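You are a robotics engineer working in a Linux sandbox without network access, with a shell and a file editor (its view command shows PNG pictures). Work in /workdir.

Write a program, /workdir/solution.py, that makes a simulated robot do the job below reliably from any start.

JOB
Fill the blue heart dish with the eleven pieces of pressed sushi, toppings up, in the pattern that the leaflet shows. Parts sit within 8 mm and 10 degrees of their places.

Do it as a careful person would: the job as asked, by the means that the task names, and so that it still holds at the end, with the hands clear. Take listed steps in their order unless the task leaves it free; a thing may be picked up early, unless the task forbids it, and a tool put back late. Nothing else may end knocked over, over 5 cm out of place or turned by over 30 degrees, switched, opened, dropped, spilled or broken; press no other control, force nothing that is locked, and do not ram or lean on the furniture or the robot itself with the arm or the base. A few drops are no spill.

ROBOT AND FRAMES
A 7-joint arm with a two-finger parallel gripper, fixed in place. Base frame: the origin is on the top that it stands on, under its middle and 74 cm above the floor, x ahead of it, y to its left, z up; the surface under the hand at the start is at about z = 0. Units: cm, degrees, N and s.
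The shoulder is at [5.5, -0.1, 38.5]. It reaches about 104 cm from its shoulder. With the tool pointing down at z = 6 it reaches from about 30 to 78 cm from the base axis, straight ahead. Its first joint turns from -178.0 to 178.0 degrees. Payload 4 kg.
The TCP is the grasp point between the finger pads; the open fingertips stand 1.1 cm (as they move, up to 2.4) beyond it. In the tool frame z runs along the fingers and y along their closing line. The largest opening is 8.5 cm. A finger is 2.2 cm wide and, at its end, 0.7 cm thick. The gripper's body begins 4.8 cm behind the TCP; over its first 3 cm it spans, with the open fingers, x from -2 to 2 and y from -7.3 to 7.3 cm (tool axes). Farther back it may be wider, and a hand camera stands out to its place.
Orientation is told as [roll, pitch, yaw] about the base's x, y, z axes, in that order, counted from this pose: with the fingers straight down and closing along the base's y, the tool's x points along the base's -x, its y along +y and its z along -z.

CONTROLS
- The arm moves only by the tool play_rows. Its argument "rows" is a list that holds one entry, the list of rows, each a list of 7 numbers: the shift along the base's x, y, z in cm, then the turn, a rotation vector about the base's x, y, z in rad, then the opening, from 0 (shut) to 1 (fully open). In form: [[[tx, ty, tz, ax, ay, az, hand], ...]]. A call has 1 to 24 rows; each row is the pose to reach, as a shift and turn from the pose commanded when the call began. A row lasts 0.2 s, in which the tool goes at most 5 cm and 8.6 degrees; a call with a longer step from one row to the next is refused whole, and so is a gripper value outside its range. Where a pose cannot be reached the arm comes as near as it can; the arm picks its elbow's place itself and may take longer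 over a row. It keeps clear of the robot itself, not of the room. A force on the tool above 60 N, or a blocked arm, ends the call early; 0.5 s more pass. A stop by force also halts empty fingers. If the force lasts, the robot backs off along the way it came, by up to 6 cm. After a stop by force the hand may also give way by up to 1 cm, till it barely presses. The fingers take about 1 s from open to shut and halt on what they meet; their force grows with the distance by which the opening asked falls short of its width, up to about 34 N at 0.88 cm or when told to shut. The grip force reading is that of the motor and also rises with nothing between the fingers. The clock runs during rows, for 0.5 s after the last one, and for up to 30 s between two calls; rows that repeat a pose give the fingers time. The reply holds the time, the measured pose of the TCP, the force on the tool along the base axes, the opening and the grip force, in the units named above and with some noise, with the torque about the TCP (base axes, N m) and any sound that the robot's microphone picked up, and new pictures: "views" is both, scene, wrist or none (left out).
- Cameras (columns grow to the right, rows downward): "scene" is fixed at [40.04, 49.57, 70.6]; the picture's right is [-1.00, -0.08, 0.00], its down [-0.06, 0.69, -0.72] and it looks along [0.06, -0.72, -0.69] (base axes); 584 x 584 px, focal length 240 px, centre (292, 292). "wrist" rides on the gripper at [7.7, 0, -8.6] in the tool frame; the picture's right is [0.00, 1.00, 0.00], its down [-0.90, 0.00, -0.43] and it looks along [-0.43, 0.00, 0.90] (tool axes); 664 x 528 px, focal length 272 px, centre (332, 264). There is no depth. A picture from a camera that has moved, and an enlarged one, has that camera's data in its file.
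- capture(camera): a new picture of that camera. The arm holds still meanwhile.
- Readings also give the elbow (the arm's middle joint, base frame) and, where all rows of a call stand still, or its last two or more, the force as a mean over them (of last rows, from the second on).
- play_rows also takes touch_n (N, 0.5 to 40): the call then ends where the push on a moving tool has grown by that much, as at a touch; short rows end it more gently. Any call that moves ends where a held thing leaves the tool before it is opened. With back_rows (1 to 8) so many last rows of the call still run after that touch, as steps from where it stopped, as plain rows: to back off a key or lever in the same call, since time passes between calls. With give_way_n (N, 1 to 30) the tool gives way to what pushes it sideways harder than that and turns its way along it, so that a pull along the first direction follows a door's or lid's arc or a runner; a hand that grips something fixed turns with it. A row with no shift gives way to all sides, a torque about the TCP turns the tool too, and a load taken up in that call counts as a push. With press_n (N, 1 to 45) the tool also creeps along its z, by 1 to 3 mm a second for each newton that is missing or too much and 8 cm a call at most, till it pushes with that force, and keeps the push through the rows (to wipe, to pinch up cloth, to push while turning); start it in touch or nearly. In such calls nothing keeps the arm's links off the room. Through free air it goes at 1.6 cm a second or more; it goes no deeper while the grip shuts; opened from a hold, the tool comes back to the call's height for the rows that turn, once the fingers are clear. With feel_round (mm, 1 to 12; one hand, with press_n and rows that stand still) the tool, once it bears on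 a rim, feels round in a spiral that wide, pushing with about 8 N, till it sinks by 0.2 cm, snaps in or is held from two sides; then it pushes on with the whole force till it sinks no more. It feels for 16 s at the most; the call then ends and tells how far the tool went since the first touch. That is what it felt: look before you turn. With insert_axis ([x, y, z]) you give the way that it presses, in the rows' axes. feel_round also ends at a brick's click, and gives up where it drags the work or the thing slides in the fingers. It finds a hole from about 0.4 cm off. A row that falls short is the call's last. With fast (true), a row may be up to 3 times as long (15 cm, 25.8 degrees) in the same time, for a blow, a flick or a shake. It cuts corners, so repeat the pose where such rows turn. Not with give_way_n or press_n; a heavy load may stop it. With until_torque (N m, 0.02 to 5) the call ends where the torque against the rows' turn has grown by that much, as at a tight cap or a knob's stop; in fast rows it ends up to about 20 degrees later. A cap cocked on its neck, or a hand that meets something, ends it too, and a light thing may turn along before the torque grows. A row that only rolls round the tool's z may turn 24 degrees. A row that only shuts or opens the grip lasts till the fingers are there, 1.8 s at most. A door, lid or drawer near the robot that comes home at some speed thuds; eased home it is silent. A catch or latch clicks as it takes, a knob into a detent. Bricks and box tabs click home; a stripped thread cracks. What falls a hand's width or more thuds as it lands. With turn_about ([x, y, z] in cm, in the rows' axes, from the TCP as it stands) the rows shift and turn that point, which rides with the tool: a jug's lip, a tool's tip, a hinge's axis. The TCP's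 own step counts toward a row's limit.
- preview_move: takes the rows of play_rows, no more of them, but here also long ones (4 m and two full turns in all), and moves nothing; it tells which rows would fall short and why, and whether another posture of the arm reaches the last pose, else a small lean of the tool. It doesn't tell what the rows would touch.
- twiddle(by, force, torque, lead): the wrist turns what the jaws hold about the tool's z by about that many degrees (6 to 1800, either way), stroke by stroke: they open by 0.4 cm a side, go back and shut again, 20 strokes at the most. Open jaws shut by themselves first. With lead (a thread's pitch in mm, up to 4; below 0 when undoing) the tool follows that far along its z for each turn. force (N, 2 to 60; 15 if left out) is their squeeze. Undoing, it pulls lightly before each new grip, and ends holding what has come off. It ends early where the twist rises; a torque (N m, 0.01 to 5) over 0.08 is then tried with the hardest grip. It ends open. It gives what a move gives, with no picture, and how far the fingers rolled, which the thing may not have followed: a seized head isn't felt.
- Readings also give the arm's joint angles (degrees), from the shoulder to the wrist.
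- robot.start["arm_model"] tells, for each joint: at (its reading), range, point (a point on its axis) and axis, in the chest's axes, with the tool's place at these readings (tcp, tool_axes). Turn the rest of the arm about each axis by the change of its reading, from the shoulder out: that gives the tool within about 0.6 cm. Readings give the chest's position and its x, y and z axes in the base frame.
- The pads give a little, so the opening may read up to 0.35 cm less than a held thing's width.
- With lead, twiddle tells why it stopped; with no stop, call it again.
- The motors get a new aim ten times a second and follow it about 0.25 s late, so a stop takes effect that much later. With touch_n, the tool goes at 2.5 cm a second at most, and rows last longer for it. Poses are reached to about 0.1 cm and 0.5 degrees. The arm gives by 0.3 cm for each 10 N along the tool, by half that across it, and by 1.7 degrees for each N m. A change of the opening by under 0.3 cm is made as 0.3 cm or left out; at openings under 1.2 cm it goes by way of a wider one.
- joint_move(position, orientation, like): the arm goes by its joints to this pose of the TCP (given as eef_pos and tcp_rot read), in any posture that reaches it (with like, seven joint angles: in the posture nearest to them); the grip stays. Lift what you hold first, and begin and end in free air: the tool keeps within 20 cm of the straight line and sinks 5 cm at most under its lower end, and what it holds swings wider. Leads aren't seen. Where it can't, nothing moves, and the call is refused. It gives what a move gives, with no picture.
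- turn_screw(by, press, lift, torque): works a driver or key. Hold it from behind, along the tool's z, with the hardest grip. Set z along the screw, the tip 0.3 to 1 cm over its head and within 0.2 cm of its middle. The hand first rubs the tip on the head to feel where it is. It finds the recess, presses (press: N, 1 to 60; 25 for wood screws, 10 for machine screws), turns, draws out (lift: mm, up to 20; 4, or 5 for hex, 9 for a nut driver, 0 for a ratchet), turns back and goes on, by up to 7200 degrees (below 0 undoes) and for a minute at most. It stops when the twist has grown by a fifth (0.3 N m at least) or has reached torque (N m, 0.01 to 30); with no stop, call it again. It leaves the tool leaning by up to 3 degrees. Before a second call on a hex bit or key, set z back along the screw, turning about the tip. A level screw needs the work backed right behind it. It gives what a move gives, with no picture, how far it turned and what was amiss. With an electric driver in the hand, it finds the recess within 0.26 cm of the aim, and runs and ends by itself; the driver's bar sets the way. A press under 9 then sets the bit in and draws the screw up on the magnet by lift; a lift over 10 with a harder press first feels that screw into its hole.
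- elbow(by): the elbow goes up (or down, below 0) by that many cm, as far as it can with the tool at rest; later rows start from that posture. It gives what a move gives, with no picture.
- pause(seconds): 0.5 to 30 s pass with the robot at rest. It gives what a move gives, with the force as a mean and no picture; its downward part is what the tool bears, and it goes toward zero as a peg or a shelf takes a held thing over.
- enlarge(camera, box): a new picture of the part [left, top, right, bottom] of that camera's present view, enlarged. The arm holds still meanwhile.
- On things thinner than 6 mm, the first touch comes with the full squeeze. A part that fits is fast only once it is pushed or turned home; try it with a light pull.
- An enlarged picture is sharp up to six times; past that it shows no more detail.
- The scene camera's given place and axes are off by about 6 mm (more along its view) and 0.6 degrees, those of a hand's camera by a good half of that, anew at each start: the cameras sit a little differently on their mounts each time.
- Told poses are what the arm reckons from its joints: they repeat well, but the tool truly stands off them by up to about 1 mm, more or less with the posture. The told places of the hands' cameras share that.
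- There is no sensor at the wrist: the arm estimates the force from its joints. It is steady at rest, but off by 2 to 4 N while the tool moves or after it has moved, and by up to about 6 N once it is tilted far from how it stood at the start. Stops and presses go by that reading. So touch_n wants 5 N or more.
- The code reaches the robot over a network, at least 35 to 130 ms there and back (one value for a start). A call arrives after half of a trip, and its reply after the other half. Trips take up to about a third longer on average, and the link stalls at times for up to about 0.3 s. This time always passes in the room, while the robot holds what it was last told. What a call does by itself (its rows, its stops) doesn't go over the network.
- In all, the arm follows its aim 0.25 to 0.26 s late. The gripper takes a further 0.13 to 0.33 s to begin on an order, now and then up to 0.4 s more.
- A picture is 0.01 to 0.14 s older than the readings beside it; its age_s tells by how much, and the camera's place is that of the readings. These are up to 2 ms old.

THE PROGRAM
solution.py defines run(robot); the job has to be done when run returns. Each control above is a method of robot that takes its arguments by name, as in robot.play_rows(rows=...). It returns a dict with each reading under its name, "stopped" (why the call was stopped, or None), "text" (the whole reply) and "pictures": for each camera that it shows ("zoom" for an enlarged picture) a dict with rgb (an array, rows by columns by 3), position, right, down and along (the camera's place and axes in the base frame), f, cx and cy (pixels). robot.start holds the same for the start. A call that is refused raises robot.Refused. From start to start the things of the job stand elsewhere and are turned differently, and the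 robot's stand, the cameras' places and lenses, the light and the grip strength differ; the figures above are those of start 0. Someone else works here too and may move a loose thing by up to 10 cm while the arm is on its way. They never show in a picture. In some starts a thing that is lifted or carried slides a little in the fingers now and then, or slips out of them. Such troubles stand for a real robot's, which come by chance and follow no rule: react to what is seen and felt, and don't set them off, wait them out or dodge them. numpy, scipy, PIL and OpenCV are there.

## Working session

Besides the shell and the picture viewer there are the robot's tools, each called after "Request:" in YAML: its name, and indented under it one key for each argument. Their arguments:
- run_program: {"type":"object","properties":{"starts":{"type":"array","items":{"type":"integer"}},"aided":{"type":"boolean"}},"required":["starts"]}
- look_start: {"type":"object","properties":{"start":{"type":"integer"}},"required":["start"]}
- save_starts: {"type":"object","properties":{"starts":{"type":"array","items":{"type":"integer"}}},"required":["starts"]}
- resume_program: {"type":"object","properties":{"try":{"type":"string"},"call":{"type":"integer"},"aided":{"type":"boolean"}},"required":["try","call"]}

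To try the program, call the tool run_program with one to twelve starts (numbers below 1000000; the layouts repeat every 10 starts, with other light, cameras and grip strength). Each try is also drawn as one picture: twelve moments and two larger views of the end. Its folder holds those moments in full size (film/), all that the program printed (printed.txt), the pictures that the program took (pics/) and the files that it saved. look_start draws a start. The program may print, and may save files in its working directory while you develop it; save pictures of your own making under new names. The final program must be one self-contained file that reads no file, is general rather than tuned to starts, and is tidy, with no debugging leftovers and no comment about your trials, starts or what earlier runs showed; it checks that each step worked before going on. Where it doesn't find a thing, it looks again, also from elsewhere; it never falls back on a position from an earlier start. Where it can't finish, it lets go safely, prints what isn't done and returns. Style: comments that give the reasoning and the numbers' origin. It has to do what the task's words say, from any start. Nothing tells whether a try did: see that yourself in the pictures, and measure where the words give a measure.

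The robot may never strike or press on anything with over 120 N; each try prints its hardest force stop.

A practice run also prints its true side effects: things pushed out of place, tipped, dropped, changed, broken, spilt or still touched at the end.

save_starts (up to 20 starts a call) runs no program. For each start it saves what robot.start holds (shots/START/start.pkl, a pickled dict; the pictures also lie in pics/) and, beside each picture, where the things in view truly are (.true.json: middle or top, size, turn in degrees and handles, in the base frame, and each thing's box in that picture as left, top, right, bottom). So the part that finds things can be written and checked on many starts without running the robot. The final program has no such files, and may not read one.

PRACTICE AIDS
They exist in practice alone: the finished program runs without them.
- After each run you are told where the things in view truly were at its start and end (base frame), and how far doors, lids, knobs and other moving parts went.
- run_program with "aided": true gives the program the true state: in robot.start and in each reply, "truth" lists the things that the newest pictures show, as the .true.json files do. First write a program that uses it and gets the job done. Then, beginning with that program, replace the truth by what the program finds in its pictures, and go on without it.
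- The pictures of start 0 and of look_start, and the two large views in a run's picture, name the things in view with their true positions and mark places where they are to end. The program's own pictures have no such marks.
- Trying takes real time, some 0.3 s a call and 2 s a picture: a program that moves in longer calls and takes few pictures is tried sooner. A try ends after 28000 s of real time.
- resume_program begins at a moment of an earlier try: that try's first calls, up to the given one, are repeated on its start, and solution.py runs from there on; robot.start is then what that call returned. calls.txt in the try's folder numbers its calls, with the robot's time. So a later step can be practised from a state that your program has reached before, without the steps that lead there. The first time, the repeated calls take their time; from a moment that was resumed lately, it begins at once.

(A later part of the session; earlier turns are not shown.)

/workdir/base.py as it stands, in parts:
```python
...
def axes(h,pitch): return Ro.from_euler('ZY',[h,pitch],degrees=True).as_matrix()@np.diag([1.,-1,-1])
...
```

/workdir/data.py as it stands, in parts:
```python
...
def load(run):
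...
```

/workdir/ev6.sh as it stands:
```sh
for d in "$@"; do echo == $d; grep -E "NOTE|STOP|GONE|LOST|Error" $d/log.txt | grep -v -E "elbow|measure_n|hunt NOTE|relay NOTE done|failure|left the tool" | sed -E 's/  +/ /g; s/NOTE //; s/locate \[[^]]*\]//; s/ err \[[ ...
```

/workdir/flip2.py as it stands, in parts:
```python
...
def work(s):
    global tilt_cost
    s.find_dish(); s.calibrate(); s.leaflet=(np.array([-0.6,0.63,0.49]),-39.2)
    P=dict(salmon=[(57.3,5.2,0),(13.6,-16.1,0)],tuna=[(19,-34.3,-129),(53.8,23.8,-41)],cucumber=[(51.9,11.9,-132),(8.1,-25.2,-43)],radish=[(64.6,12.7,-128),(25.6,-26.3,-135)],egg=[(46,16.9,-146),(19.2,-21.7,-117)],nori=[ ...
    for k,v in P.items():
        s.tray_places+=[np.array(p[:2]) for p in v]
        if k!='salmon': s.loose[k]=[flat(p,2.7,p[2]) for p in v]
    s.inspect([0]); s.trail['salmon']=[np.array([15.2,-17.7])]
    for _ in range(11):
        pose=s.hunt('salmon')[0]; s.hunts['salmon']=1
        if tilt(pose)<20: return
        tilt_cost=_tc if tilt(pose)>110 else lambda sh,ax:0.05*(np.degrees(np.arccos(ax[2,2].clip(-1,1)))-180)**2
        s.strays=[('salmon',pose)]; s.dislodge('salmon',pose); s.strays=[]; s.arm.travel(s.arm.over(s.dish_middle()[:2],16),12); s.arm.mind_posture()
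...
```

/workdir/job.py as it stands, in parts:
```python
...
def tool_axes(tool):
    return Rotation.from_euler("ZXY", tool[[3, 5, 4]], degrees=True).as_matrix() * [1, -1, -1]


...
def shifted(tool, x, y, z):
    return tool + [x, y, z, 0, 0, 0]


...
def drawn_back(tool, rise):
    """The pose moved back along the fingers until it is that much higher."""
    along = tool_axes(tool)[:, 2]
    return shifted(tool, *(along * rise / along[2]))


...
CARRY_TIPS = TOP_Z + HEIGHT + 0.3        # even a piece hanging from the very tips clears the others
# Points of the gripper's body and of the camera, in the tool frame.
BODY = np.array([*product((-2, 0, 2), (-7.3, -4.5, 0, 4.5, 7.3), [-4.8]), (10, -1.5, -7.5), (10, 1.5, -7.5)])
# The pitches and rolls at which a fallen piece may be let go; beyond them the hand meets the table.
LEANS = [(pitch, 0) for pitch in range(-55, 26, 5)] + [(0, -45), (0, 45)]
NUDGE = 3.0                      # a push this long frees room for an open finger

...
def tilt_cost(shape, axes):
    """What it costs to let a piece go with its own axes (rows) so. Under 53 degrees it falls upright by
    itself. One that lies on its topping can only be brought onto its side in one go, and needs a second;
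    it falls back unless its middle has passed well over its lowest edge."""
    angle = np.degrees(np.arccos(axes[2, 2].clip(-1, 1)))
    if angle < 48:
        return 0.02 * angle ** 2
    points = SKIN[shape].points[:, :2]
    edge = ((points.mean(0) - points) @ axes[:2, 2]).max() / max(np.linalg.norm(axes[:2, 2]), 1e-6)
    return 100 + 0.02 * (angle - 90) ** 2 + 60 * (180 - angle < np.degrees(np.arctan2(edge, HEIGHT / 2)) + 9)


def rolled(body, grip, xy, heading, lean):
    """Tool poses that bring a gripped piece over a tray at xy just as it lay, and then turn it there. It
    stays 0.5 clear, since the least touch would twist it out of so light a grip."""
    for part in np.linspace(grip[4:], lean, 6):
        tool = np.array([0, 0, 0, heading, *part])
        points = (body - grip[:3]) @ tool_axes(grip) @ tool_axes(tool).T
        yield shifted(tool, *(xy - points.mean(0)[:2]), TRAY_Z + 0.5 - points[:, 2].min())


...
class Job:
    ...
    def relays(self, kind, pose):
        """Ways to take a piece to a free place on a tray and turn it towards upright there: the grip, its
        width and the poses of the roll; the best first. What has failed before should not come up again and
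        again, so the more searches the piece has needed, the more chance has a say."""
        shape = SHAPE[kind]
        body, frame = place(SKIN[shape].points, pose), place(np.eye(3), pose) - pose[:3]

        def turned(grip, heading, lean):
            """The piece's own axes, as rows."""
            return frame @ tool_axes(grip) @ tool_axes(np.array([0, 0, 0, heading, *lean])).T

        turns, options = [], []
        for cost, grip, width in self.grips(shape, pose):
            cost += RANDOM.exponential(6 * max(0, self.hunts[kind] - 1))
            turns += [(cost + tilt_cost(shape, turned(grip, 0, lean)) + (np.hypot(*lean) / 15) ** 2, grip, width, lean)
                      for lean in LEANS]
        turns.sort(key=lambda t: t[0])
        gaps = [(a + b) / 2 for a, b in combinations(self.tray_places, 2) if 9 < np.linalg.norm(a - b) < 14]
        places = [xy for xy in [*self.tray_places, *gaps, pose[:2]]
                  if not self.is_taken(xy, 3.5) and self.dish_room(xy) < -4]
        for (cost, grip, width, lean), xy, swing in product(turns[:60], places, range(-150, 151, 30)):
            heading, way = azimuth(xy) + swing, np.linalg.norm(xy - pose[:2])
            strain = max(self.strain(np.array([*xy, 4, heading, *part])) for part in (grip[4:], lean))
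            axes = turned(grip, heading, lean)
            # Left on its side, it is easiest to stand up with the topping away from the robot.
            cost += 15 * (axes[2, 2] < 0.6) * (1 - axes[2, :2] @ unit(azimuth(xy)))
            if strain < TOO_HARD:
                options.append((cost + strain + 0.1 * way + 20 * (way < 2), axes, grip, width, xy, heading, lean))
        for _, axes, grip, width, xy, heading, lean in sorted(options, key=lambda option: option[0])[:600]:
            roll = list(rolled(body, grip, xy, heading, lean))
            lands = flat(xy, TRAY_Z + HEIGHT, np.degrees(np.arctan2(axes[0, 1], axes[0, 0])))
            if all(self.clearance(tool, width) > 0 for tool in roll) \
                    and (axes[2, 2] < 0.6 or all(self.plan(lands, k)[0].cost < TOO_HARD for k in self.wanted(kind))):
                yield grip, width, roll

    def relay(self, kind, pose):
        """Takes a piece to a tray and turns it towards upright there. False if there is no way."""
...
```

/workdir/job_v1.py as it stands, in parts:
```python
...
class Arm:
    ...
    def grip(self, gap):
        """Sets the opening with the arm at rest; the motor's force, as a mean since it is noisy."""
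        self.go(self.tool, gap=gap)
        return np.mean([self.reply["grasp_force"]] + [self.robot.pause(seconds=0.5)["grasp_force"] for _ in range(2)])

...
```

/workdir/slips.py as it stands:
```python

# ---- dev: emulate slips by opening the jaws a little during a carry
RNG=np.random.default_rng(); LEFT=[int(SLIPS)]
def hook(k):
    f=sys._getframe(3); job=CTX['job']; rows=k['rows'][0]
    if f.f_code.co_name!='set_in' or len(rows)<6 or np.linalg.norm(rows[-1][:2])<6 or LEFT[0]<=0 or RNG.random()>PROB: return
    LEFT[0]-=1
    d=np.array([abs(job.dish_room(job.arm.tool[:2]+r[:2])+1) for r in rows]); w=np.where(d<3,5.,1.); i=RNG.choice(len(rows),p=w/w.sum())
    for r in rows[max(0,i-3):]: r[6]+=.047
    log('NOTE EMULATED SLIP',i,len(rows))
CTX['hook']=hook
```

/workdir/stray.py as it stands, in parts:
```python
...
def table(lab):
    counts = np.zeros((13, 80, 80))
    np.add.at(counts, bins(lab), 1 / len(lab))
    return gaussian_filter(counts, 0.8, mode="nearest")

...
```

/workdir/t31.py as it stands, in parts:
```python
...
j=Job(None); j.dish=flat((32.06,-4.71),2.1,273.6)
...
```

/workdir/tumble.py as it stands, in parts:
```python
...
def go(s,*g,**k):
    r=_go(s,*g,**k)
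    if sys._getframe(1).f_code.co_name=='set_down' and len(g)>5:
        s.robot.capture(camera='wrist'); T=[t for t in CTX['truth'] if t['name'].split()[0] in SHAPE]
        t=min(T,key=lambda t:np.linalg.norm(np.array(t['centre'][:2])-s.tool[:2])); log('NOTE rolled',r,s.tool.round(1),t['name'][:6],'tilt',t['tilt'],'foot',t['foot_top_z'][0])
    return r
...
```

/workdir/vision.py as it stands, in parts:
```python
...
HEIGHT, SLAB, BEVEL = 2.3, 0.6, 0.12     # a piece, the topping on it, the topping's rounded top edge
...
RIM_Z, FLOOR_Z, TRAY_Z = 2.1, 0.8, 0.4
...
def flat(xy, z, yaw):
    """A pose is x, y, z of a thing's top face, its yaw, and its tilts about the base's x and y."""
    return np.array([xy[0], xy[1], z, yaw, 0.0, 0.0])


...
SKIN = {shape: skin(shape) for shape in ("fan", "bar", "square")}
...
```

```bash
cd /workdir && ls runs/044_start131/film | head -20; grep -n "OVERHANG" vision.py; python3 - <<'E'
import pickle,numpy as np
s=pickle.load(open('shots/0/start.pkl','rb'))
m=s['arm_model']
print(m if not isinstance(m,dict) else {k:(v if k!='joints' else [ (j['point'],j['axis'],j['range']) for j in v]) for k,v in m.items()})
E
```

```text
00_0s.png
01_52s.png
02_74s.png
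03_125s.png
04_180s.png
05_273s.png
06_339s.png
07_478s.png
08_663s.png
09_888s.png
10_987s.png
11_1138s.png
23:OVERHANG = 0.1                           # by how much the topping stands proud of the rice all round
455:    foot = points - OVERHANG * normals - [0, 0, HEIGHT - BEVEL]
{'at': [-76.76, 22.85, 3.69, 93.88, -1.54, 63.44, -99.04], 'range': [[-175.0, 175.0], [-126.0, 126.0], [-175.0, 175.0], [2.0, 145.0], [-175.0, 175.0], [-117.0, 117.0], [-175.0, 175.0]], 'point': [[6.0, 0.0, -12.83], [5.48, -0.12, 0.0], [6.73, -8.22, 19.39], [9.23, -16.07, 38.76], [12.81, -34.35, 29.39], [14.33, -43.69, 24.63], [14.32, -43.65, 7.88]], 'axis': [[0.0, 0.0, 1.0], [0.9734, 0.229, 0.0], [-0.0889, 0.3781, -0.9215], [0.985, 0.1709, -0.025], [-0.1417, 0.8822, 0.449], [0.9873, 0.159, -0.0009], [0.0013, -0.002, 1.0]], 'slides': [False, False, False, False, False, False, False], 'tcp': [14.3, -43.63, -6.32], 'tool_axes': [[-1.0, -0.0018, 0.0013], [-0.0018, 1.0, 0.002], [-0.0013, 0.002, -1.0]]}
```

View /workdir/runs/044_start131/film.png

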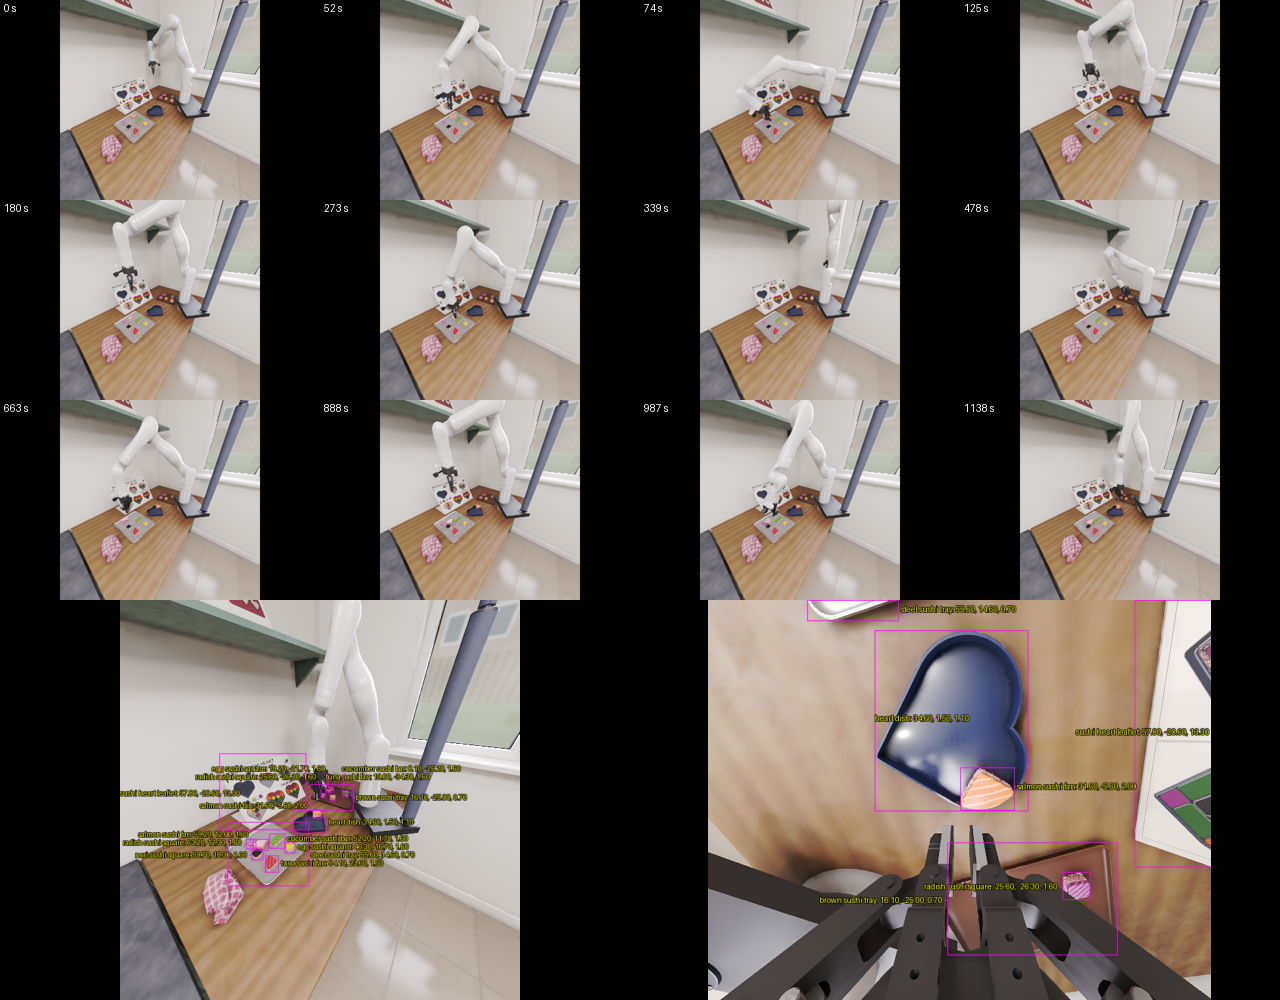

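```bash
cd /workdir && cp job.py job_v6.py && python3 - <<'E'
s=open('job.py').read()
def rep(a,b):
    global s
    assert s.count(a)==1,(s.count(a),a)
    s=s.replace(a,b)
rep('''    """The pose moved back along the fingers until it is that much higher."""
    along = tool_axes(tool)[:, 2]
    return shifted(tool, *(along * rise / along[2]))
''','''    """The pose moved back along the fingers until it is that much higher; more steeply if they lie flat."""
    along = tool_axes(tool)[:, 2]
    return shifted(tool, *(along[:2] * rise / min(along[2], -0.7)), rise)
''')
rep('''# The pitches and rolls at which a fallen piece may be let go; beyond them the hand meets the table.
LEANS = [(pitch, 0) for pitch in range(-55, 26, 5)] + [(0, -45), (0, 45)]
''','''# The pitches and rolls at which a fallen piece may be let go; beyond them the wrist or the camera
# comes near the table. Past -55 there is room only for a piece that stands tall.
LEANS = [(pitch, 0) for pitch in range(-80, 26, 5)] + [(0, -45), (0, 45)]
''')
rep('''    """What it costs to let a piece go with its own axes (rows) so. Under 53 degrees it falls upright by
    itself. One that lies on its topping can only be brought onto its side in one go, and needs a second;
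    it falls back unless its middle has passed well over its lowest edge."""
    angle = np.degrees(np.arccos(axes[2, 2].clip(-1, 1)))
    if angle < 48:
        return 0.02 * angle ** 2
    points = SKIN[shape].points[:, :2]
    edge = ((points.mean(0) - points) @ axes[:2, 2]).max() / max(np.linalg.norm(axes[:2, 2]), 1e-6)
    return 100 + 0.02 * (angle - 90) ** 2 + 60 * (180 - angle < np.degrees(np.arctan2(edge, HEIGHT / 2)) + 9)
''','''    """What it costs to let a piece go with its own axes (rows) so. Under 53 degrees it falls upright by
    itself. One that lies on its topping can only be brought onto its side in one go, and needs a second.
    It lags in the fingers and lands with a rock, so its middle has to pass well over its lowest edge."""
    angle = np.degrees(np.arccos(axes[2, 2].clip(-1, 1)))
    if angle < 48:
        return 0.02 * angle ** 2
    points = SKIN[shape].points[:, :2]
    edge = ((points.mean(0) - points) @ axes[:2, 2]).max() / max(np.linalg.norm(axes[:2, 2]), 1e-6)
    past = 180 - angle - np.degrees(np.arctan2(edge, HEIGHT / 2))
    return 100 + 0.02 * max(0, angle - 90) ** 2 + 4 * np.clip(35 - past, 0, 30)
''')
rep('''def rolled(body, grip, xy, heading, lean):
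    """Tool poses that bring a gripped piece over a tray at xy just as it lay, and then turn it there. It
    stays 0.5 clear, since the least touch would twist it out of so light a grip."""
    for part in np.linspace(grip[4:], lean, 6):
        tool = np.array([0, 0, 0, heading, *part])
        points = (body - grip[:3]) @ tool_axes(grip) @ tool_axes(tool).T
        yield shifted(tool, *(xy - points.mean(0)[:2]), TRAY_Z + 0.5 - points[:, 2].min())
''','''def poised(body, grip, xy, heading, lean):
    """The tool pose that holds a gripped piece over a tray at xy. It stays 0.5 clear, since the least
    touch would twist it out of so light a grip."""
    tool = np.array([0, 0, 0, heading, *lean])
    points = (body - grip[:3]) @ tool_axes(grip) @ tool_axes(tool).T
    return shifted(tool, *(xy - points.mean(0)[:2]), TRAY_Z + 0.5 - points[:, 2].min())
''')
rep('''        """Ways to take a piece to a free place on a tray and turn it towards upright there: the grip, its
        width and the poses of the roll; the best first. What has failed before should not come up again and
        again, so the more searches the piece has needed, the more chance has a say."""''',
'''        """Ways to take a piece, just as it lies, to a free place on a tray and turn it towards upright there:
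        the grip, its width and the poses of the roll; the best first. What has failed before should not come
        up again and again, so the more searches the piece has needed, the more chance has a say."""''')
rep('''            turns += [(cost + tilt_cost(shape, turned(grip, 0, lean)) + (np.hypot(*lean) / 15) ** 2, grip, width, lean)
                      for lean in LEANS]
''','''            turns += [(cost + tilt_cost(shape, turned(grip, 0, lean)) + (np.hypot(*lean) / 15) ** 2, grip, width, lean)
                      for lean in LEANS if lean[0] >= -55 or poised(body, grip, (0, 0), 0, lean)[2] > 4]
''')
rep('''            roll = list(rolled(body, grip, xy, heading, lean))
''','''            roll = [poised(body, grip, xy, heading, part) for part in np.linspace(grip[4:], lean, 6)]
''')
rep('''# Points of the gripper's body and of the camera, in the tool frame.
BODY = np.array([*product((-2, 0, 2), (-7.3, -4.5, 0, 4.5, 7.3), [-4.8]), (10, -1.5, -7.5), (10, 1.5, -7.5)])
''','''# Points of the gripper's body, of its wider base and of the camera, in the tool frame.
BODY = np.array([*product((-2, 0, 2), (-7.3, -4.5, 0, 4.5, 7.3), [-4.8]), *product([-4.5], (-2, 2), (-10, -14)),
                 (10, -1.5, -7.5), (10, 1.5, -7.5)])
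''')
open('job.py','w').write(s)
E
cat t31.py; cat off.py | head -40; grep -n "rolled\|drawn_back" debug.py tumble.py slips.py
```

```text
exec(open('off.py').read())
class A:
    tool=np.zeros(6)
    def reaches(s,*a): return True
    def travel(s,*a,**k): print('travel',a,k)
    def go(s,*g,**k): s.tool=g[-1]; print('go',g,k); return True
Job_init=Job.__init__
Arm=lambda r:A()
j=Job(None); j.dish=flat((32.06,-4.71),2.1,273.6)
T=[t for t in recs(glob.glob('runs/037*')[0]) if t['truth']][-1]['truth']
allT={}
for r in recs(glob.glob('runs/037*')[0]):
    for t in r['truth'] or []:
        if t['name'].split()[0] in SHAPE: allT[t['name']]=t
for n,t in allT.items():
    print(n,t['centre'],t['yaw'],t['tilt'])
    if t['tilt']<3 and t['foot_top_z'][1]<2.9: j.loose[n.split()[0]].append(tpose(t)); j.tray_places.append(np.array(t['centre'][:2]))
pose=np.array([20.18,-24.54,2.38,-125.23,-75.2,-100.21]); j.strays=[('tuna',pose)]; j.hunts['tuna']=1
t=time.time(); print(j.dislodge('tuna',pose),time.time()-t, j.trail['tuna'])
j.tray_places=[np.array(p) for p in ((57.1,4.4),(15,-16.1),(18.1,-34.8),(54.1,23),(51.9,11.2),(8.4,-24.4),(64.6,11.7),(25.6,-27.7),(46.1,16.3),(19.8,-22.3),(59.5,17.6))]
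for k,xy in (('cucumber',(51.9,11.2)),('radish',(64.6,11.7)),('egg',(46.1,16.3)),('tuna',(54.1,23)),('salmon',(57.1,4.4))): j.loose[k].append(flat(xy,2.7,-133))
j.leaflet=(np.array([-0.6,0.63,0.49]),-39.2)
j.pick=lambda g,*a:(print('PICK',g),setattr(j.arm,'tool',g),True)[2]; j.set_down=lambda *r:r and print("HOME",j.home,"\n",np.array(r)[[2,5,8]])
for pose in ([20.18,-24.54,2.38,-125.23,-75.2,-100.21],[18.36,-30.26,0.48,21.43,118.2,-135.75],[19.73,-27.94,0.4,-95.93,-55.19,-169.62],[21.62,-35.26,0.36,-57.78,-86.,154.78]):
    pose=np.array(pose); j.strays=[('tuna',pose)]; j.hunts['tuna']=1; t=time.time(); print(j.dislodge('tuna',pose),time.time()-t, j.trail['tuna'][0])
# offline helpers
import json,glob,cv2,numpy as np,time,re
exec(open('vision.py').read()+open('job.py').read())
np.set_printoptions(precision=2,suppress=True,linewidth=200)
def pic(f):
    c=json.load(open(f[:-4]+'.json')); c['rgb']=cv2.imread(f)[...,::-1].copy(); return c
def mount_of(run):
    l=[x for x in open(run+'/log.txt') if ' mount ' in x][-1]
    return np.array(re.search(r'\[(.*?)\]',l).group(1).split(),float)
def pics(run):
    return sorted([f for f in glob.glob(run+'/pics/*.png') if '/000_' not in f],key=lambda f:int(f.split('/')[-1].split('_')[0]))
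def recs(run):
    T=[json.loads(l) for l in open(run+'/truth.jsonl')]
    for t,f in zip(T,pics(run)): t['file']=f
    return T
def view(t,m): return View(pic(t['file']),m,t['gap'])
def tpose(t): return flat(t['centre'][:2],t['foot_top_z'][1],t['yaw'])
tumble.py:26:        t=min(T,key=lambda t:np.linalg.norm(np.array(t['centre'][:2])-s.tool[:2])); log('NOTE rolled',r,s.tool.round(1),t['name'][:6],'tilt',t['tilt'],'foot',t['foot_top_z'][0])
```

```bash
cd /workdir && sed -i 's/np.array(r)\[\[2,5,8\]\]/np.array(r)[[-1]]/' t31.py && sed -i 's/len(g)>5/len(g)==5/' tumble.py && cat >> t31.py <<'E'
print('---- steel tray, upside down')
for k in ('salmon','cucumber','egg'):
  for pose in ([60.3,6.5,0.4,20,180,0],[15.3,-25.3,0.4,100,180,0],[34,-3,0.8,50,180,0]):
    pose=np.array(pose,float); j.loose['salmon']=[]; j.strays=[(k,pose)]; j.hunts[k]=1; t=time.time(); print(k,j.relay(k,pose),time.time()-t, j.trail[k][:1])
E
python3 t31.py 2>&1 | grep -v -E "^(go|travel)" | tail -62
```

```text
salmon sushi fan [39.3, -1.7, 2.0] 6.0 0
tuna sushi fan [35.2, -11.9, 2.0] -84.0 0
cucumber sushi bar [8.4, -24.4, 1.6] -50.0 0
radish sushi square [25.7, -27.7, 1.6] -143.0 0
egg sushi square [19.7, -22.3, 1.6] -125.0 0
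nori sushi square [59.5, 17.6, 1.6] -134.0 0
True 1.8995227813720703 [array([ 22.8 , -22.34])]
True 2.2430617809295654 [ 22.8  -22.34]
PICK [ 19.43 -30.9    3.56 -74.34  25.    -0.  ]
HOME [58.74 11.84  3.98 41.88 25.   -0.  ] 
 [[ 56.48   9.82   4.52  41.88 -80.     0.  ]]
True 7.580794334411621 [56.48  9.82]
True 1.5075688362121582 [ 18.16 -29.95]
PICK [  20.78  -34.18    3.46 -199.07   30.     -2.18]
HOME [59.31 11.56  4.11 41.88 30.   -2.18] 
 [[ 56.86   9.26   4.53  41.88 -80.     0.  ]]
True 7.013286352157593 [56.86  9.26]
---- steel tray, upside down
PICK [60.94  7.75  3.47 25.   30.    0.  ]
HOME [57.81  5.3   3.97 34.92 30.    0.  ] 
 [[ 55.12   3.42   4.72  34.92 -75.     0.  ]]
salmon True 7.377344131469727 [array([55.12,  3.42])]
PICK [  14.82  -25.63    3.15 -145.     20.      0.  ]
HOME [ 58.1    3.91   3.65 -25.08  20.     0.  ] 
 [[ 55.45   5.16   4.42 -25.08 -80.     0.  ]]
salmon True 8.416000366210938 [array([55.45,  5.16])]
PICK [ 33.95  -3.58   3.55 -95.    20.     0.  ]
HOME [58.02  5.03  3.65 34.92 20.    0.  ] 
 [[ 55.62   3.35   4.42  34.92 -80.     0.  ]]
salmon True 6.9215991497039795 [array([55.62,  3.35])]
PICK [60.62  7.37  3.15 70.   30.    0.  ]
HOME [57.86  4.93  3.65 34.92 30.    0.  ] 
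 [[ 55.82   3.51   3.58  34.92 -55.     0.  ]]
cucumber True 7.372363805770874 [array([55.82,  3.51])]
PICK [  15.09  -26.47    3.61 -100.     30.      0.  ]
HOME [58.07  5.08  4.11 34.92 30.    0.  ] 
 [[ 55.18   3.06   4.84  34.92 -75.     0.  ]]
cucumber True 7.811089515686035 [array([55.18,  3.06])]
PICK [ 34.76  -3.91   4.01 -50.    30.     0.  ]
HOME [58.07  5.08  4.11 34.92 30.    0.  ] 
 [[ 55.18   3.06   4.84  34.92 -75.     0.  ]]
cucumber True 7.040956974029541 [array([55.18,  3.06])]
PICK [ 59.18   6.91   3.61 160.    30.     0.  ]
HOME [58.1   5.08  4.11 34.92 30.    0.  ] 
 [[ 55.47   3.24   3.89  34.92 -55.     0.  ]]
egg True 7.4160637855529785 [array([55.47,  3.24])]
PICK [  15.09  -26.47    3.61 -100.     30.      0.  ]
HOME [58.05  5.08  4.11 34.92 30.    0.  ] 
 [[ 55.45   3.27   3.89  34.92 -55.     0.  ]]
egg True 7.658237457275391 [array([55.45,  3.27])]
PICK [34.91 -2.24  4.01 40.   30.    0.  ]
HOME [58.07  5.11  4.11 34.92 30.    0.  ] 
 [[ 55.45   3.28   3.89  34.92 -55.     0.  ]]
egg True 6.44172739982605 [array([55.45,  3.28])]
```

```bash
cd /workdir && sed -i 's/for _ in range(11):/for _ in range(8):/' flip2.py && cat vision.py job.py debug.py flip2.py > solution.py && python3 -c "import ast;ast.parse(open('solution.py').read())"
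```

```text
(no output)
```

Request:
resume_program:
  try: "044_start131"
  call: 296
  aided: true

```text
start 131: the program ran to its end; ended at 1053 s after 332 calls; force stops 0; side effects: none; picture: runs/045_start131/film.png
truly, at the start (base frame, cm): heart dish middle [34.6, 1.5, 1.1], turned -138.0 degrees; salmon sushi fan middle [57.3, 5.2, 1.6], turned -126.0 degrees; salmon sushi fan middle [13.6, -16.1, 1.6], turned -49.0 degrees; tuna sushi fan middle [19.0, -34.3, 1.6], turned -129.0 degrees; tuna sushi fan middle [53.8, 23.8, 1.6], turned -41.0 degrees; cucumber sushi bar middle [51.9, 11.9, 1.6], turned -132.0 degrees; cucumber sushi bar middle [8.1, -25.2, 1.6], turned -43.0 degrees; radish sushi square middle [64.6, 12.7, 1.6], turned -128.0 degrees; radish sushi square middle [25.6, -26.3, 1.6], turned -135.0 degrees; egg sushi square middle [46.0, 16.9, 1.6], turned -146.0 degrees; egg sushi square middle [19.2, -21.7, 1.6], turned -117.0 degrees; nori sushi square middle [59.4, 18.5, 1.6], turned -133.0 degrees; brown sushi tray middle [16.1, -25.0, 0.7], turned -129.0 degrees; sushi heart leaflet middle [57.8, -20.6, 13.3], turned -135.0 degrees
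truly, at the end (base frame, cm): heart dish middle [34.6, 1.5, 1.1], turned -138.0 degrees; salmon sushi fan middle [31.6, -5.6, 2.0], turned -179.0 degrees; salmon sushi fan middle [13.6, -23.4, 1.6], turned -63.0 degrees; tuna sushi fan middle [19.0, -34.3, 1.6], turned -129.0 degrees; tuna sushi fan middle [53.8, 23.8, 1.6], turned -41.0 degrees; cucumber sushi bar middle [51.9, 11.9, 1.6], turned -132.0 degrees; cucumber sushi bar middle [8.1, -25.2, 1.6], turned -43.0 degrees; radish sushi square middle [64.6, 12.8, 1.6], turned -128.0 degrees; radish sushi square middle [25.6, -26.3, 1.6], turned -135.0 degrees; egg sushi square middle [46.0, 16.9, 1.6], turned -146.0 degrees; egg sushi square middle [19.2, -21.7, 1.6], turned -117.0 degrees; nori sushi square middle [59.4, 18.5, 1.6], turned -133.0 degrees; steel sushi tray middle [55.3, 14.8, 0.7], turned -136.0 degrees; brown sushi tray middle [16.1, -25.0, 0.7], turned -129.0 degrees; sushi heart leaflet middle [57.8, -20.6, 13.3], turned -135.0 degrees
Not in place: salmon, tuna, tuna, cucumber, cucumber, radish, nori, egg, egg, radish
```

```bash
cd /workdir && bash ev6.sh runs/045*; sed -n 290,300p runs/044_start131/calls.txt | cut -c1-100; tail -30 runs/045_start131/log.txt | cut -c1-200
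```

```text
== runs/045_start131
#33  merit 0.5 tilt 180 salmon [15.3, -25.3, 1.6] tilt 180
#43 feel gap 4.2 0.9 N 4.2
#45 relay pick True [ 14.1 -25.3 3.7 -133.9 25. 0. ] gap 4.2 -> 4.2 1.0 N
#47 set_down [ 58. 4.5 3.9 -24.2 25. 0. ]
#51 rolled True [ 55.2 5.8 4.5 -24.2 -80. 0. ] salmon tilt 87 foot 1.0
#69  merit 0.3 tilt 90 salmon [56.6, 3.4, 2.8] tilt 90
#78 feel gap 4.6 0.5 N 4.6
#80 relay pick True [ 55.9 3.7 3.1 148.5 30. 1.4] gap 4.6 -> 4.2 12.5 N
#83 set_down [58.2 5.3 3.3 35.7 30. 1.4]
#87 rolled True [ 57.2 4.7 3. 35.8 -55. 0. ] salmon tilt 90 foot 0.4
#105  merit 0.5 tilt 90 salmon [56.5, 3.8, 2.8] tilt 90
#115 feel gap 4.6 0.9 N 4.4
#117 relay pick True [ 55.8 4.2 3.0 143.8 30. 1.1] gap 4.6 -> 4.4 1.0 N
#119 set_down [58.2 5.3 3.3 35.7 30. 1.1]
#124 rolled True [ 57.2 4.7 3. 35.8 -55. 0. ] salmon tilt 180 foot 0.4
#141  merit 0.8 tilt 179 salmon [57.5, 4.8, 1.6] tilt 180
#152 feel gap 4.2 1.6 N 4.1
#154 relay pick True [58.5 5.5 3.6 -8.7 25. 0. ] gap 4.2 -> 4.1 1.7 N
#156 set_down [61.4 9.7 3.9 39.2 25. 0. ]
#160 rolled True [ 59.1 7.8 4.5 39.3 -80. 0. ] salmon tilt 76 foot 1.0
#179  merit 0.5 tilt 90 salmon [60.7, 10.8, 2.8] tilt 90
#186 nudge salmon True [array([60.5, 7.9])] [60.5 12.1 12. 90. 0. 0. ]
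#199  merit 0.6 tilt 90 salmon [61.3, 8.8, 2.8] tilt 90
#238 feel gap 2.2 1.0 N 2.1
#240 relay pick True [ 60.7 9.2 3.8 -51.1 -20. 0. ] gap 2.2 -> 2.2 1.3 N
#242 set_down [ 56.9 5.5 4.5 -54.2 -20. 0. ]
#246 rolled True [ 58.3 5.8 4.6 -54.2 0. -45. ] salmon tilt 135 foot 0.7
#267  merit 0.5 tilt 90 salmon [55.7, 4.7, 2.8] tilt 90
#293 feel gap 2.2 1.0 N 2.2
#295 relay pick True [ 55.4 5.3 4.1 -74. -15. 0. ] gap 2.2 -> 2.2 1.3 N
#297 set_down [ 13.9 -23.3 4.5 -161.9 -15. 0. ]
#301 rolled True [ 13.9 -24.6 4.6 -161.9 0. -45. ] salmon tilt 135 foot 0.5
#319  merit 0.7 tilt 180 salmon [13.8, -25.4, 1.6] tilt 180
#327 nudge salmon True [array([ 14.2, -21.8])] [ 14.2 -26.3 12. -90. 0. 0. ]
290 479.6 s play_rows
291 481.1 s play_rows
292 482.9 s elbow
293 484.8 s play_rows
294 487.3 s play_rows
295 491.5 s play_rows
296 491.6 s enlarge
297 494.0 s play_rows
298 494.1 s enlarge
299 496.8 s play_rows
300 496.8 s enlarge
800.9 #163   elbow [-58.  90. -27. 121.  76. -55.  34.] -> [-36.  83.  -3. 121.  71. -84.  24.]
806.4 #165   elbow [  28.   49.   38.  101.  138.  -45. -109.] -> [  14.   45.   16.  101.  161.  -37. -128.]
806.4 #165 relay NOTE done salmon True
817.5 #167   joint_move [  10.   24.   20.  140.  154.  -18. -110.] -> [-11.  24.  -8. 139.  10.  18.  31.]
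835.0 #179 NOTE locate [60.61 10.66  2.7 ] merit 0.58 tilt 90 salmon [60.7, 10.8, 2.8] err [ 0.06 -0.14 -0.06] tilt 90
835.0 #179 hunt NOTE salmon [  61.69   11.33    2.74 -147.41  -52.34   73.21] tilt 90 ['0.33']
863.0 #186 nudge NOTE salmon True [array([60.58,  7.99])] [60.58 12.19 12.   90.    0.    0.  ]
881.1 #199 NOTE locate [61.44  8.61  2.7 ] merit 0.61 tilt 90 salmon [61.3, 8.8, 2.8] err [-0.02 -0.18 -0.17] tilt 90
881.1 #199 hunt NOTE salmon [  62.18    9.34    2.63 -144.44  -56.52   70.04] tilt 90 ['0.36']
910.3 #238 NOTE feel gap 2.20 1.07 N 2.18
912.4 #240 NOTE relay pick True [ 60.76   9.27   3.83 -51.1  -20.     0.  ] gap 2.20 -> 2.26 1.3 N
914.8 #242 NOTE set_down [ 56.99   5.55   4.55 -54.21 -20.     0.  ]
920.6 #246 NOTE rolled True [ 58.3   5.8   4.6 -54.2   0.  -45. ] salmon tilt 135 foot 0.7
928.9 #254 relay NOTE done salmon True
945.0 #267 NOTE locate [55.    5.76  2.7 ] merit 0.53 tilt 90 salmon [55.7, 4.7, 2.8] err [-0.03 -0.07  0.04] tilt 90
945.0 #267 hunt NOTE salmon [  56.77    4.95    2.84 -162.88  -24.81   86.51] tilt 90 ['0.25']
976.5 #293 NOTE feel gap 2.20 1.07 N 2.29
978.6 #295 NOTE relay pick True [ 55.47   5.33   4.11 -74.   -15.     0.  ] gap 2.20 -> 2.29 1.3 N
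984.0 #297 NOTE set_down [  13.95  -23.3     4.55 -161.93  -15.      0.  ]
989.4 #301 NOTE rolled True [  13.9  -24.6    4.6 -161.9    0.   -45. ] salmon tilt 135 foot 0.5
994.2 #304 relay NOTE done salmon True
1009.2 #313   elbow [ 27. -30.  72. 127.  31.  66. -42.] -> [ 10. -13.  72. 127.  14.  58. -18.]
1014.8 #316   elbow [ 59. -46.  98.  97.  46.  80.  51.] -> [ 86. -23. 157.  96.  10.  63.  86.]
1016.6 #319 NOTE locate [ 14.26 -23.91   2.7 ] merit 0.75 tilt 180 salmon [13.8, -25.4, 1.6] err [0.07 0.13 0.1 ] tilt 180
1016.6 #319 hunt NOTE salmon [  13.87  -25.27    0.55  -56.28   57.86 -170.45] tilt 180 ['0.26']
1042.7 #327   elbow [ 73. -40. 138. 139.  72.  27. -88.] -> [ 89. -34. 162. 139.  47.  13. -60.]
1042.7 #327 nudge NOTE salmon True [array([ 14.24, -21.88])] [ 14.24 -26.32  12.   -90.     0.     0.  ]
1052.7 #329   joint_move [149. -28. 141. 142.  49.  23. -68.] -> [ -0.  24.  -5. 140.   8.  16. -29.]
1053.5 #330 VERDICT FAIL 4.5/4 BAD1(tilt0 z3.1) 139.5/-176 BAD2(tilt0 z2.7) 335.4/-36 BAD3(tilt0 z2.7) 275.7/52 BAD4(tilt0 z2.7) 240.0/-39 BAD5(tilt0 z2.7) 172.8/51 BAD6(tilt0 z2.7) 322.3/-42 BAD7(til
1053.5 #330 real 988 s [149.  96. 175. 142. 161. 119. 128.]
```

```bash
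cd /workdir && cat tumble.py && cat slips.py && cat ev2.sh && cat debug.py | head -80
```

```text
# ---- dev: lay pieces on their sides or toppings, then let the program stand them up
_tc=tilt_cost; _fill=Job.fill
def fill(self):
    global tilt_cost
    if not PLAN and not self.missing() and self.failures==0 and CTX.get('last') in self.filled: raise GiveUp('dev: done')
    CTX.pop('t0',None)
    number,pose=self.choose(); kind=SLOTS[number].kind
    if number not in PLAN:
        self.loose[kind].append(pose); return _fill(self)
    targets=PLAN.pop(number); CTX['last']=number; f=self.close_in(number,pose)
    if f is None: return
    pose=f[0]; self.hunts[kind]=1
    for i,tg in enumerate(targets):
        if i: pose=self.hunt(kind)[0]
        tilt_cost=lambda sh,ax:0.05*(np.degrees(np.arccos(ax[2,2].clip(-1,1)))-tg)**2+(_tc(sh,ax*[[1],[-1],[-1]])>159)*60*(tg==90)
        log('NOTE TUMBLE',kind,tg); self.relay(kind,pose); tilt_cost=_tc; self.look_at_dish()
    self.hunts[kind]=0
Job.fill=fill

_go=Arm.go
def go(s,*g,**k):
    r=_go(s,*g,**k)
    if sys._getframe(1).f_code.co_name=='set_down' and len(g)==5:
        s.robot.capture(camera='wrist'); T=[t for t in CTX['truth'] if t['name'].split()[0] in SHAPE]
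        t=min(T,key=lambda t:np.linalg.norm(np.array(t['centre'][:2])-s.tool[:2])); log('NOTE rolled',r,s.tool.round(1),t['name'][:6],'tilt',t['tilt'],'foot',t['foot_top_z'][0])
    return r
Arm.go=go

# ---- dev: emulate slips by opening the jaws a little during a carry
RNG=np.random.default_rng(); LEFT=[int(SLIPS)]
def hook(k):
    f=sys._getframe(3); job=CTX['job']; rows=k['rows'][0]
    if f.f_code.co_name!='set_in' or len(rows)<6 or np.linalg.norm(rows[-1][:2])<6 or LEFT[0]<=0 or RNG.random()>PROB: return
    LEFT[0]-=1
    d=np.array([abs(job.dish_room(job.arm.tool[:2]+r[:2])+1) for r in rows]); w=np.where(d<3,5.,1.); i=RNG.choice(len(rows),p=w/w.sum())
    for r in rows[max(0,i-3):]: r[6]+=.047
    log('NOTE EMULATED SLIP',i,len(rows))
CTX['hook']=hook
for d in "$@"; do echo "== $d $(grep -E 'VERDICT|real' $d/log.txt | cut -c1-120 | tr '\n' ' ') elbows $(grep -c ' elbow ' $d/log.txt)"; grep -E "NOTE|joint_move|STOP|Error|File|LOST|MOVED|GONE|NONE|None|shift" $d/log.txt | grep -v -E "relay NOTE|hunt NOTE" | sed -E 's/NOTE //; s/  +/ /g; s/stopped in row//; s/inspect q.*(GONE|shift)/inspect \1/' | cut -c1-${W:-125} | head -${N:-60}; head -3 $d/printed.txt| grep -v "All eleven" | cut -c1-200; done


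# ---- dev logging
import sys,time,traceback,json
TJ=open('truth.jsonl','w')
np.set_printoptions(precision=2,suppress=True,linewidth=220)
LOG=open('log.txt','w'); CTX={'n':0,'truth':None,'t':0,'job':None}
def log(*a): print('%5.1f #%d'%(CTX['t'],CTX['n']),*a,file=LOG,flush=True)
class Spy:
    def __init__(s,r):
        s.r=r; s.start=r.start; s.Refused=r.Refused
        if 'wrist' not in (r.start.get('pictures') or {}) or 'eef_pos' not in r.start:
            s.start={**r.pause(seconds=.5),'pictures':r.capture(camera='wrist')['pictures']}; print('{"n":0,"tag":"","gap":8.5,"truth":null}',file=TJ)
    def __getattr__(s,n):
        def f(**k):
            if n=='play_rows' and CTX.get('hook'): CTX['hook'](k)
            r=getattr(s.r,n)(**k); CTX['n']+=1; CTX['t']=r.get('t',CTX['t'])
            if n in('elbow','joint_move'): log('  '+n,CTX.get('j'),'->',np.array(r['joint angles']).round())
            if isinstance(r,dict) and 'joint angles' in r:
                CTX['j']=np.array(r['joint angles']).round(); CTX['jm']=np.maximum(CTX.get('jm',0),abs(CTX['j']))
            if r.get('truth'): CTX['truth']=r['truth']
            if r.get('pictures'):
                c=list(r['pictures'].values())[0]
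                print(json.dumps(dict(n=CTX['n'],tag=sys._getframe(2).f_code.co_name,pos=list(map(float,c['position'])),eef=list(map(float,r.get('eef_pos',[]))),gap=float(CTX['job'].arm.gap),truth=r.get('truth')),default=lambda o:np.asarray(o).tolist()),file=TJ,flush=True)
            if r.get('stopped'): log('  STOP',str(r['stopped'])[:70],r.get('eef_pos'),r.get('finger_gap'),r.get('grasp_force'))
            return r
        return f
def tru(p):
    T=[t for t in CTX['truth'] or [] if 'sushi' in t['name'] and t['name'].split()[0] in SHAPE]
    if not T or p is None: return ''
    t=min(T,key=lambda t:np.linalg.norm(np.array([*t['centre'][:2],t['foot_top_z'][1]])-p[:3]))
    return 'err %s tilt %d'%(np.array([*(p[:2]-t['centre'][:2]),p[2]-t['foot_top_z'][1],wrap(p[3]-t['yaw'],90)]),t['tilt'])
_snap=snap; SN=[]
def snap(*a,**k):
    r=_snap(*a,**k); SN.append((a[2],*r)); return r
_fm=fit_mount
def fit_mount(*a):
    r=_fm(*a); log('mount',r[0],r[1],'%.3f'%r[2],np.array([s[2] for s in SN[-5:]])); return r
def spy(cls,name,show):
    f=getattr(cls,name)
    def g(self,*a,**k):
        n=len(SN); t=time.time(); r=f(self,*a,**k); m=show(self,a,r,SN[n:])
        if m: log(name,*m)
        return r
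    setattr(cls,name,g)
spy(Job,'find_dish',lambda s,a,r,sn:(s.dish[:4],len(r),np.array([x[2] for x in sn])))
spy(Job,'survey',lambda s,a,r,sn:({k:[p[:3].round(1).tolist() for p in v] for k,v in s.loose.items()},s.leaflet))
def insp(s,a,r,sn):
    new=[k for k in s.filled if k not in CTX.get('old',{})]; old=CTX.get('old',{}); CTX['old']=dict(s.filled)
    out=['q',' '.join('%d'%(100*x[2]) for x in sn)]
    for k in new:
        aim=CTX.get('aim',(None,None)); d=s.filled[k]-(aim[1] if aim[0]==k else flat(SLOTS[k].xy,TOP_Z,SLOTS[k].yaw))
        out+=['NEW',k,np.array([*d[:2],wrap(d[3],90)]),tru(in_dish(s.dish,s.filled[k]))]
    for k in a[0]:
        if k not in s.filled: out+=['GONE',k]
        elif k in old and np.linalg.norm((old[k]-s.filled[k])[:2])>.15: out+=['shift',k,(s.filled[k]-old[k])[:2]]
    return out
spy(Job,'inspect',insp)
spy(Job,'fill',lambda s,a,r,sn:('NOTE failure %d'%s.failures if s.failures else '','last q%.2f'%sn[-1][2] if sn else ''))
spy(Job,'hunt',lambda s,a,r,sn:('NOTE',a[0],r[0],'tilt %d'%tilt(r[0]),['%.2f'%x[2] for x in sn]))
spy(Job,'relay',lambda s,a,r,sn:('NOTE done',a[0],r) if r else ('NOTE',a[0],'NO WAY'))
spy(Job,'nudge',lambda s,a,r,sn:('NOTE',a[0],r,s.trail[a[0]],s.arm.tool))
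spy(Job,'measure_neighbours',lambda s,a,r,sn:('NOTE',[tru(x[1]) for x in sn],['%.2f'%x[2] for x in sn]) if sn else None)
_lc=locate
def locate(v,m,shape,c):
    r=_lc(v,m,shape,c); mid=place(np.array([[0,0,-1.15]]),r[0])[0]
    T=[t for t in CTX['truth'] or [] if t['name'].split()[0] in SHAPE]
    t=min(T,key=lambda t:np.linalg.norm(t['centre']-mid)) if T else None
    log('NOTE locate',c,'merit %.2f tilt %d'%(r[1],tilt(r[0])),*((t['name'][:6],t['centre'],'err',mid-t['centre'],'tilt',t['tilt']) if t else ())); return r
_pk=Job.pick
def pk(s,tool,w,*a):
    r=_pk(s,tool,w,*a); log('pick' if sys._getframe(1).f_code.co_name=='fill' else 'NOTE relay pick',r if r else 'None',tool,'gap %.2f -> %.2f %.1f N'%(s.arm.gap,s.arm.reply['finger_gap'],s.arm.reply['grasp_force'])); return r
Job.pick=pk
_sd=Job.set_down
def sd(s,*a):
    if s.home is not None: log('NOTE set_down',s.home)
    _sd(s,*a)
Job.set_down=sd
spy(Job,'spot',lambda s,a,r,sn:(a[1],a[3],'NONE',np.array([x[2] for x in sn])) if r is None else None if a[3]>3 and np.linalg.norm((r-a[2])[:2])<.3 and sn[-1][2]>.8 else (a[1],'d',(r-a[2])[:3],'q%.2f'%sn[-1][2],tru(r)))
spy(Job,'close_in',lambda s,a,r,sn:(a[0],None) if r is None else (a[0],r[0][:4],np.array(r[1])))
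```

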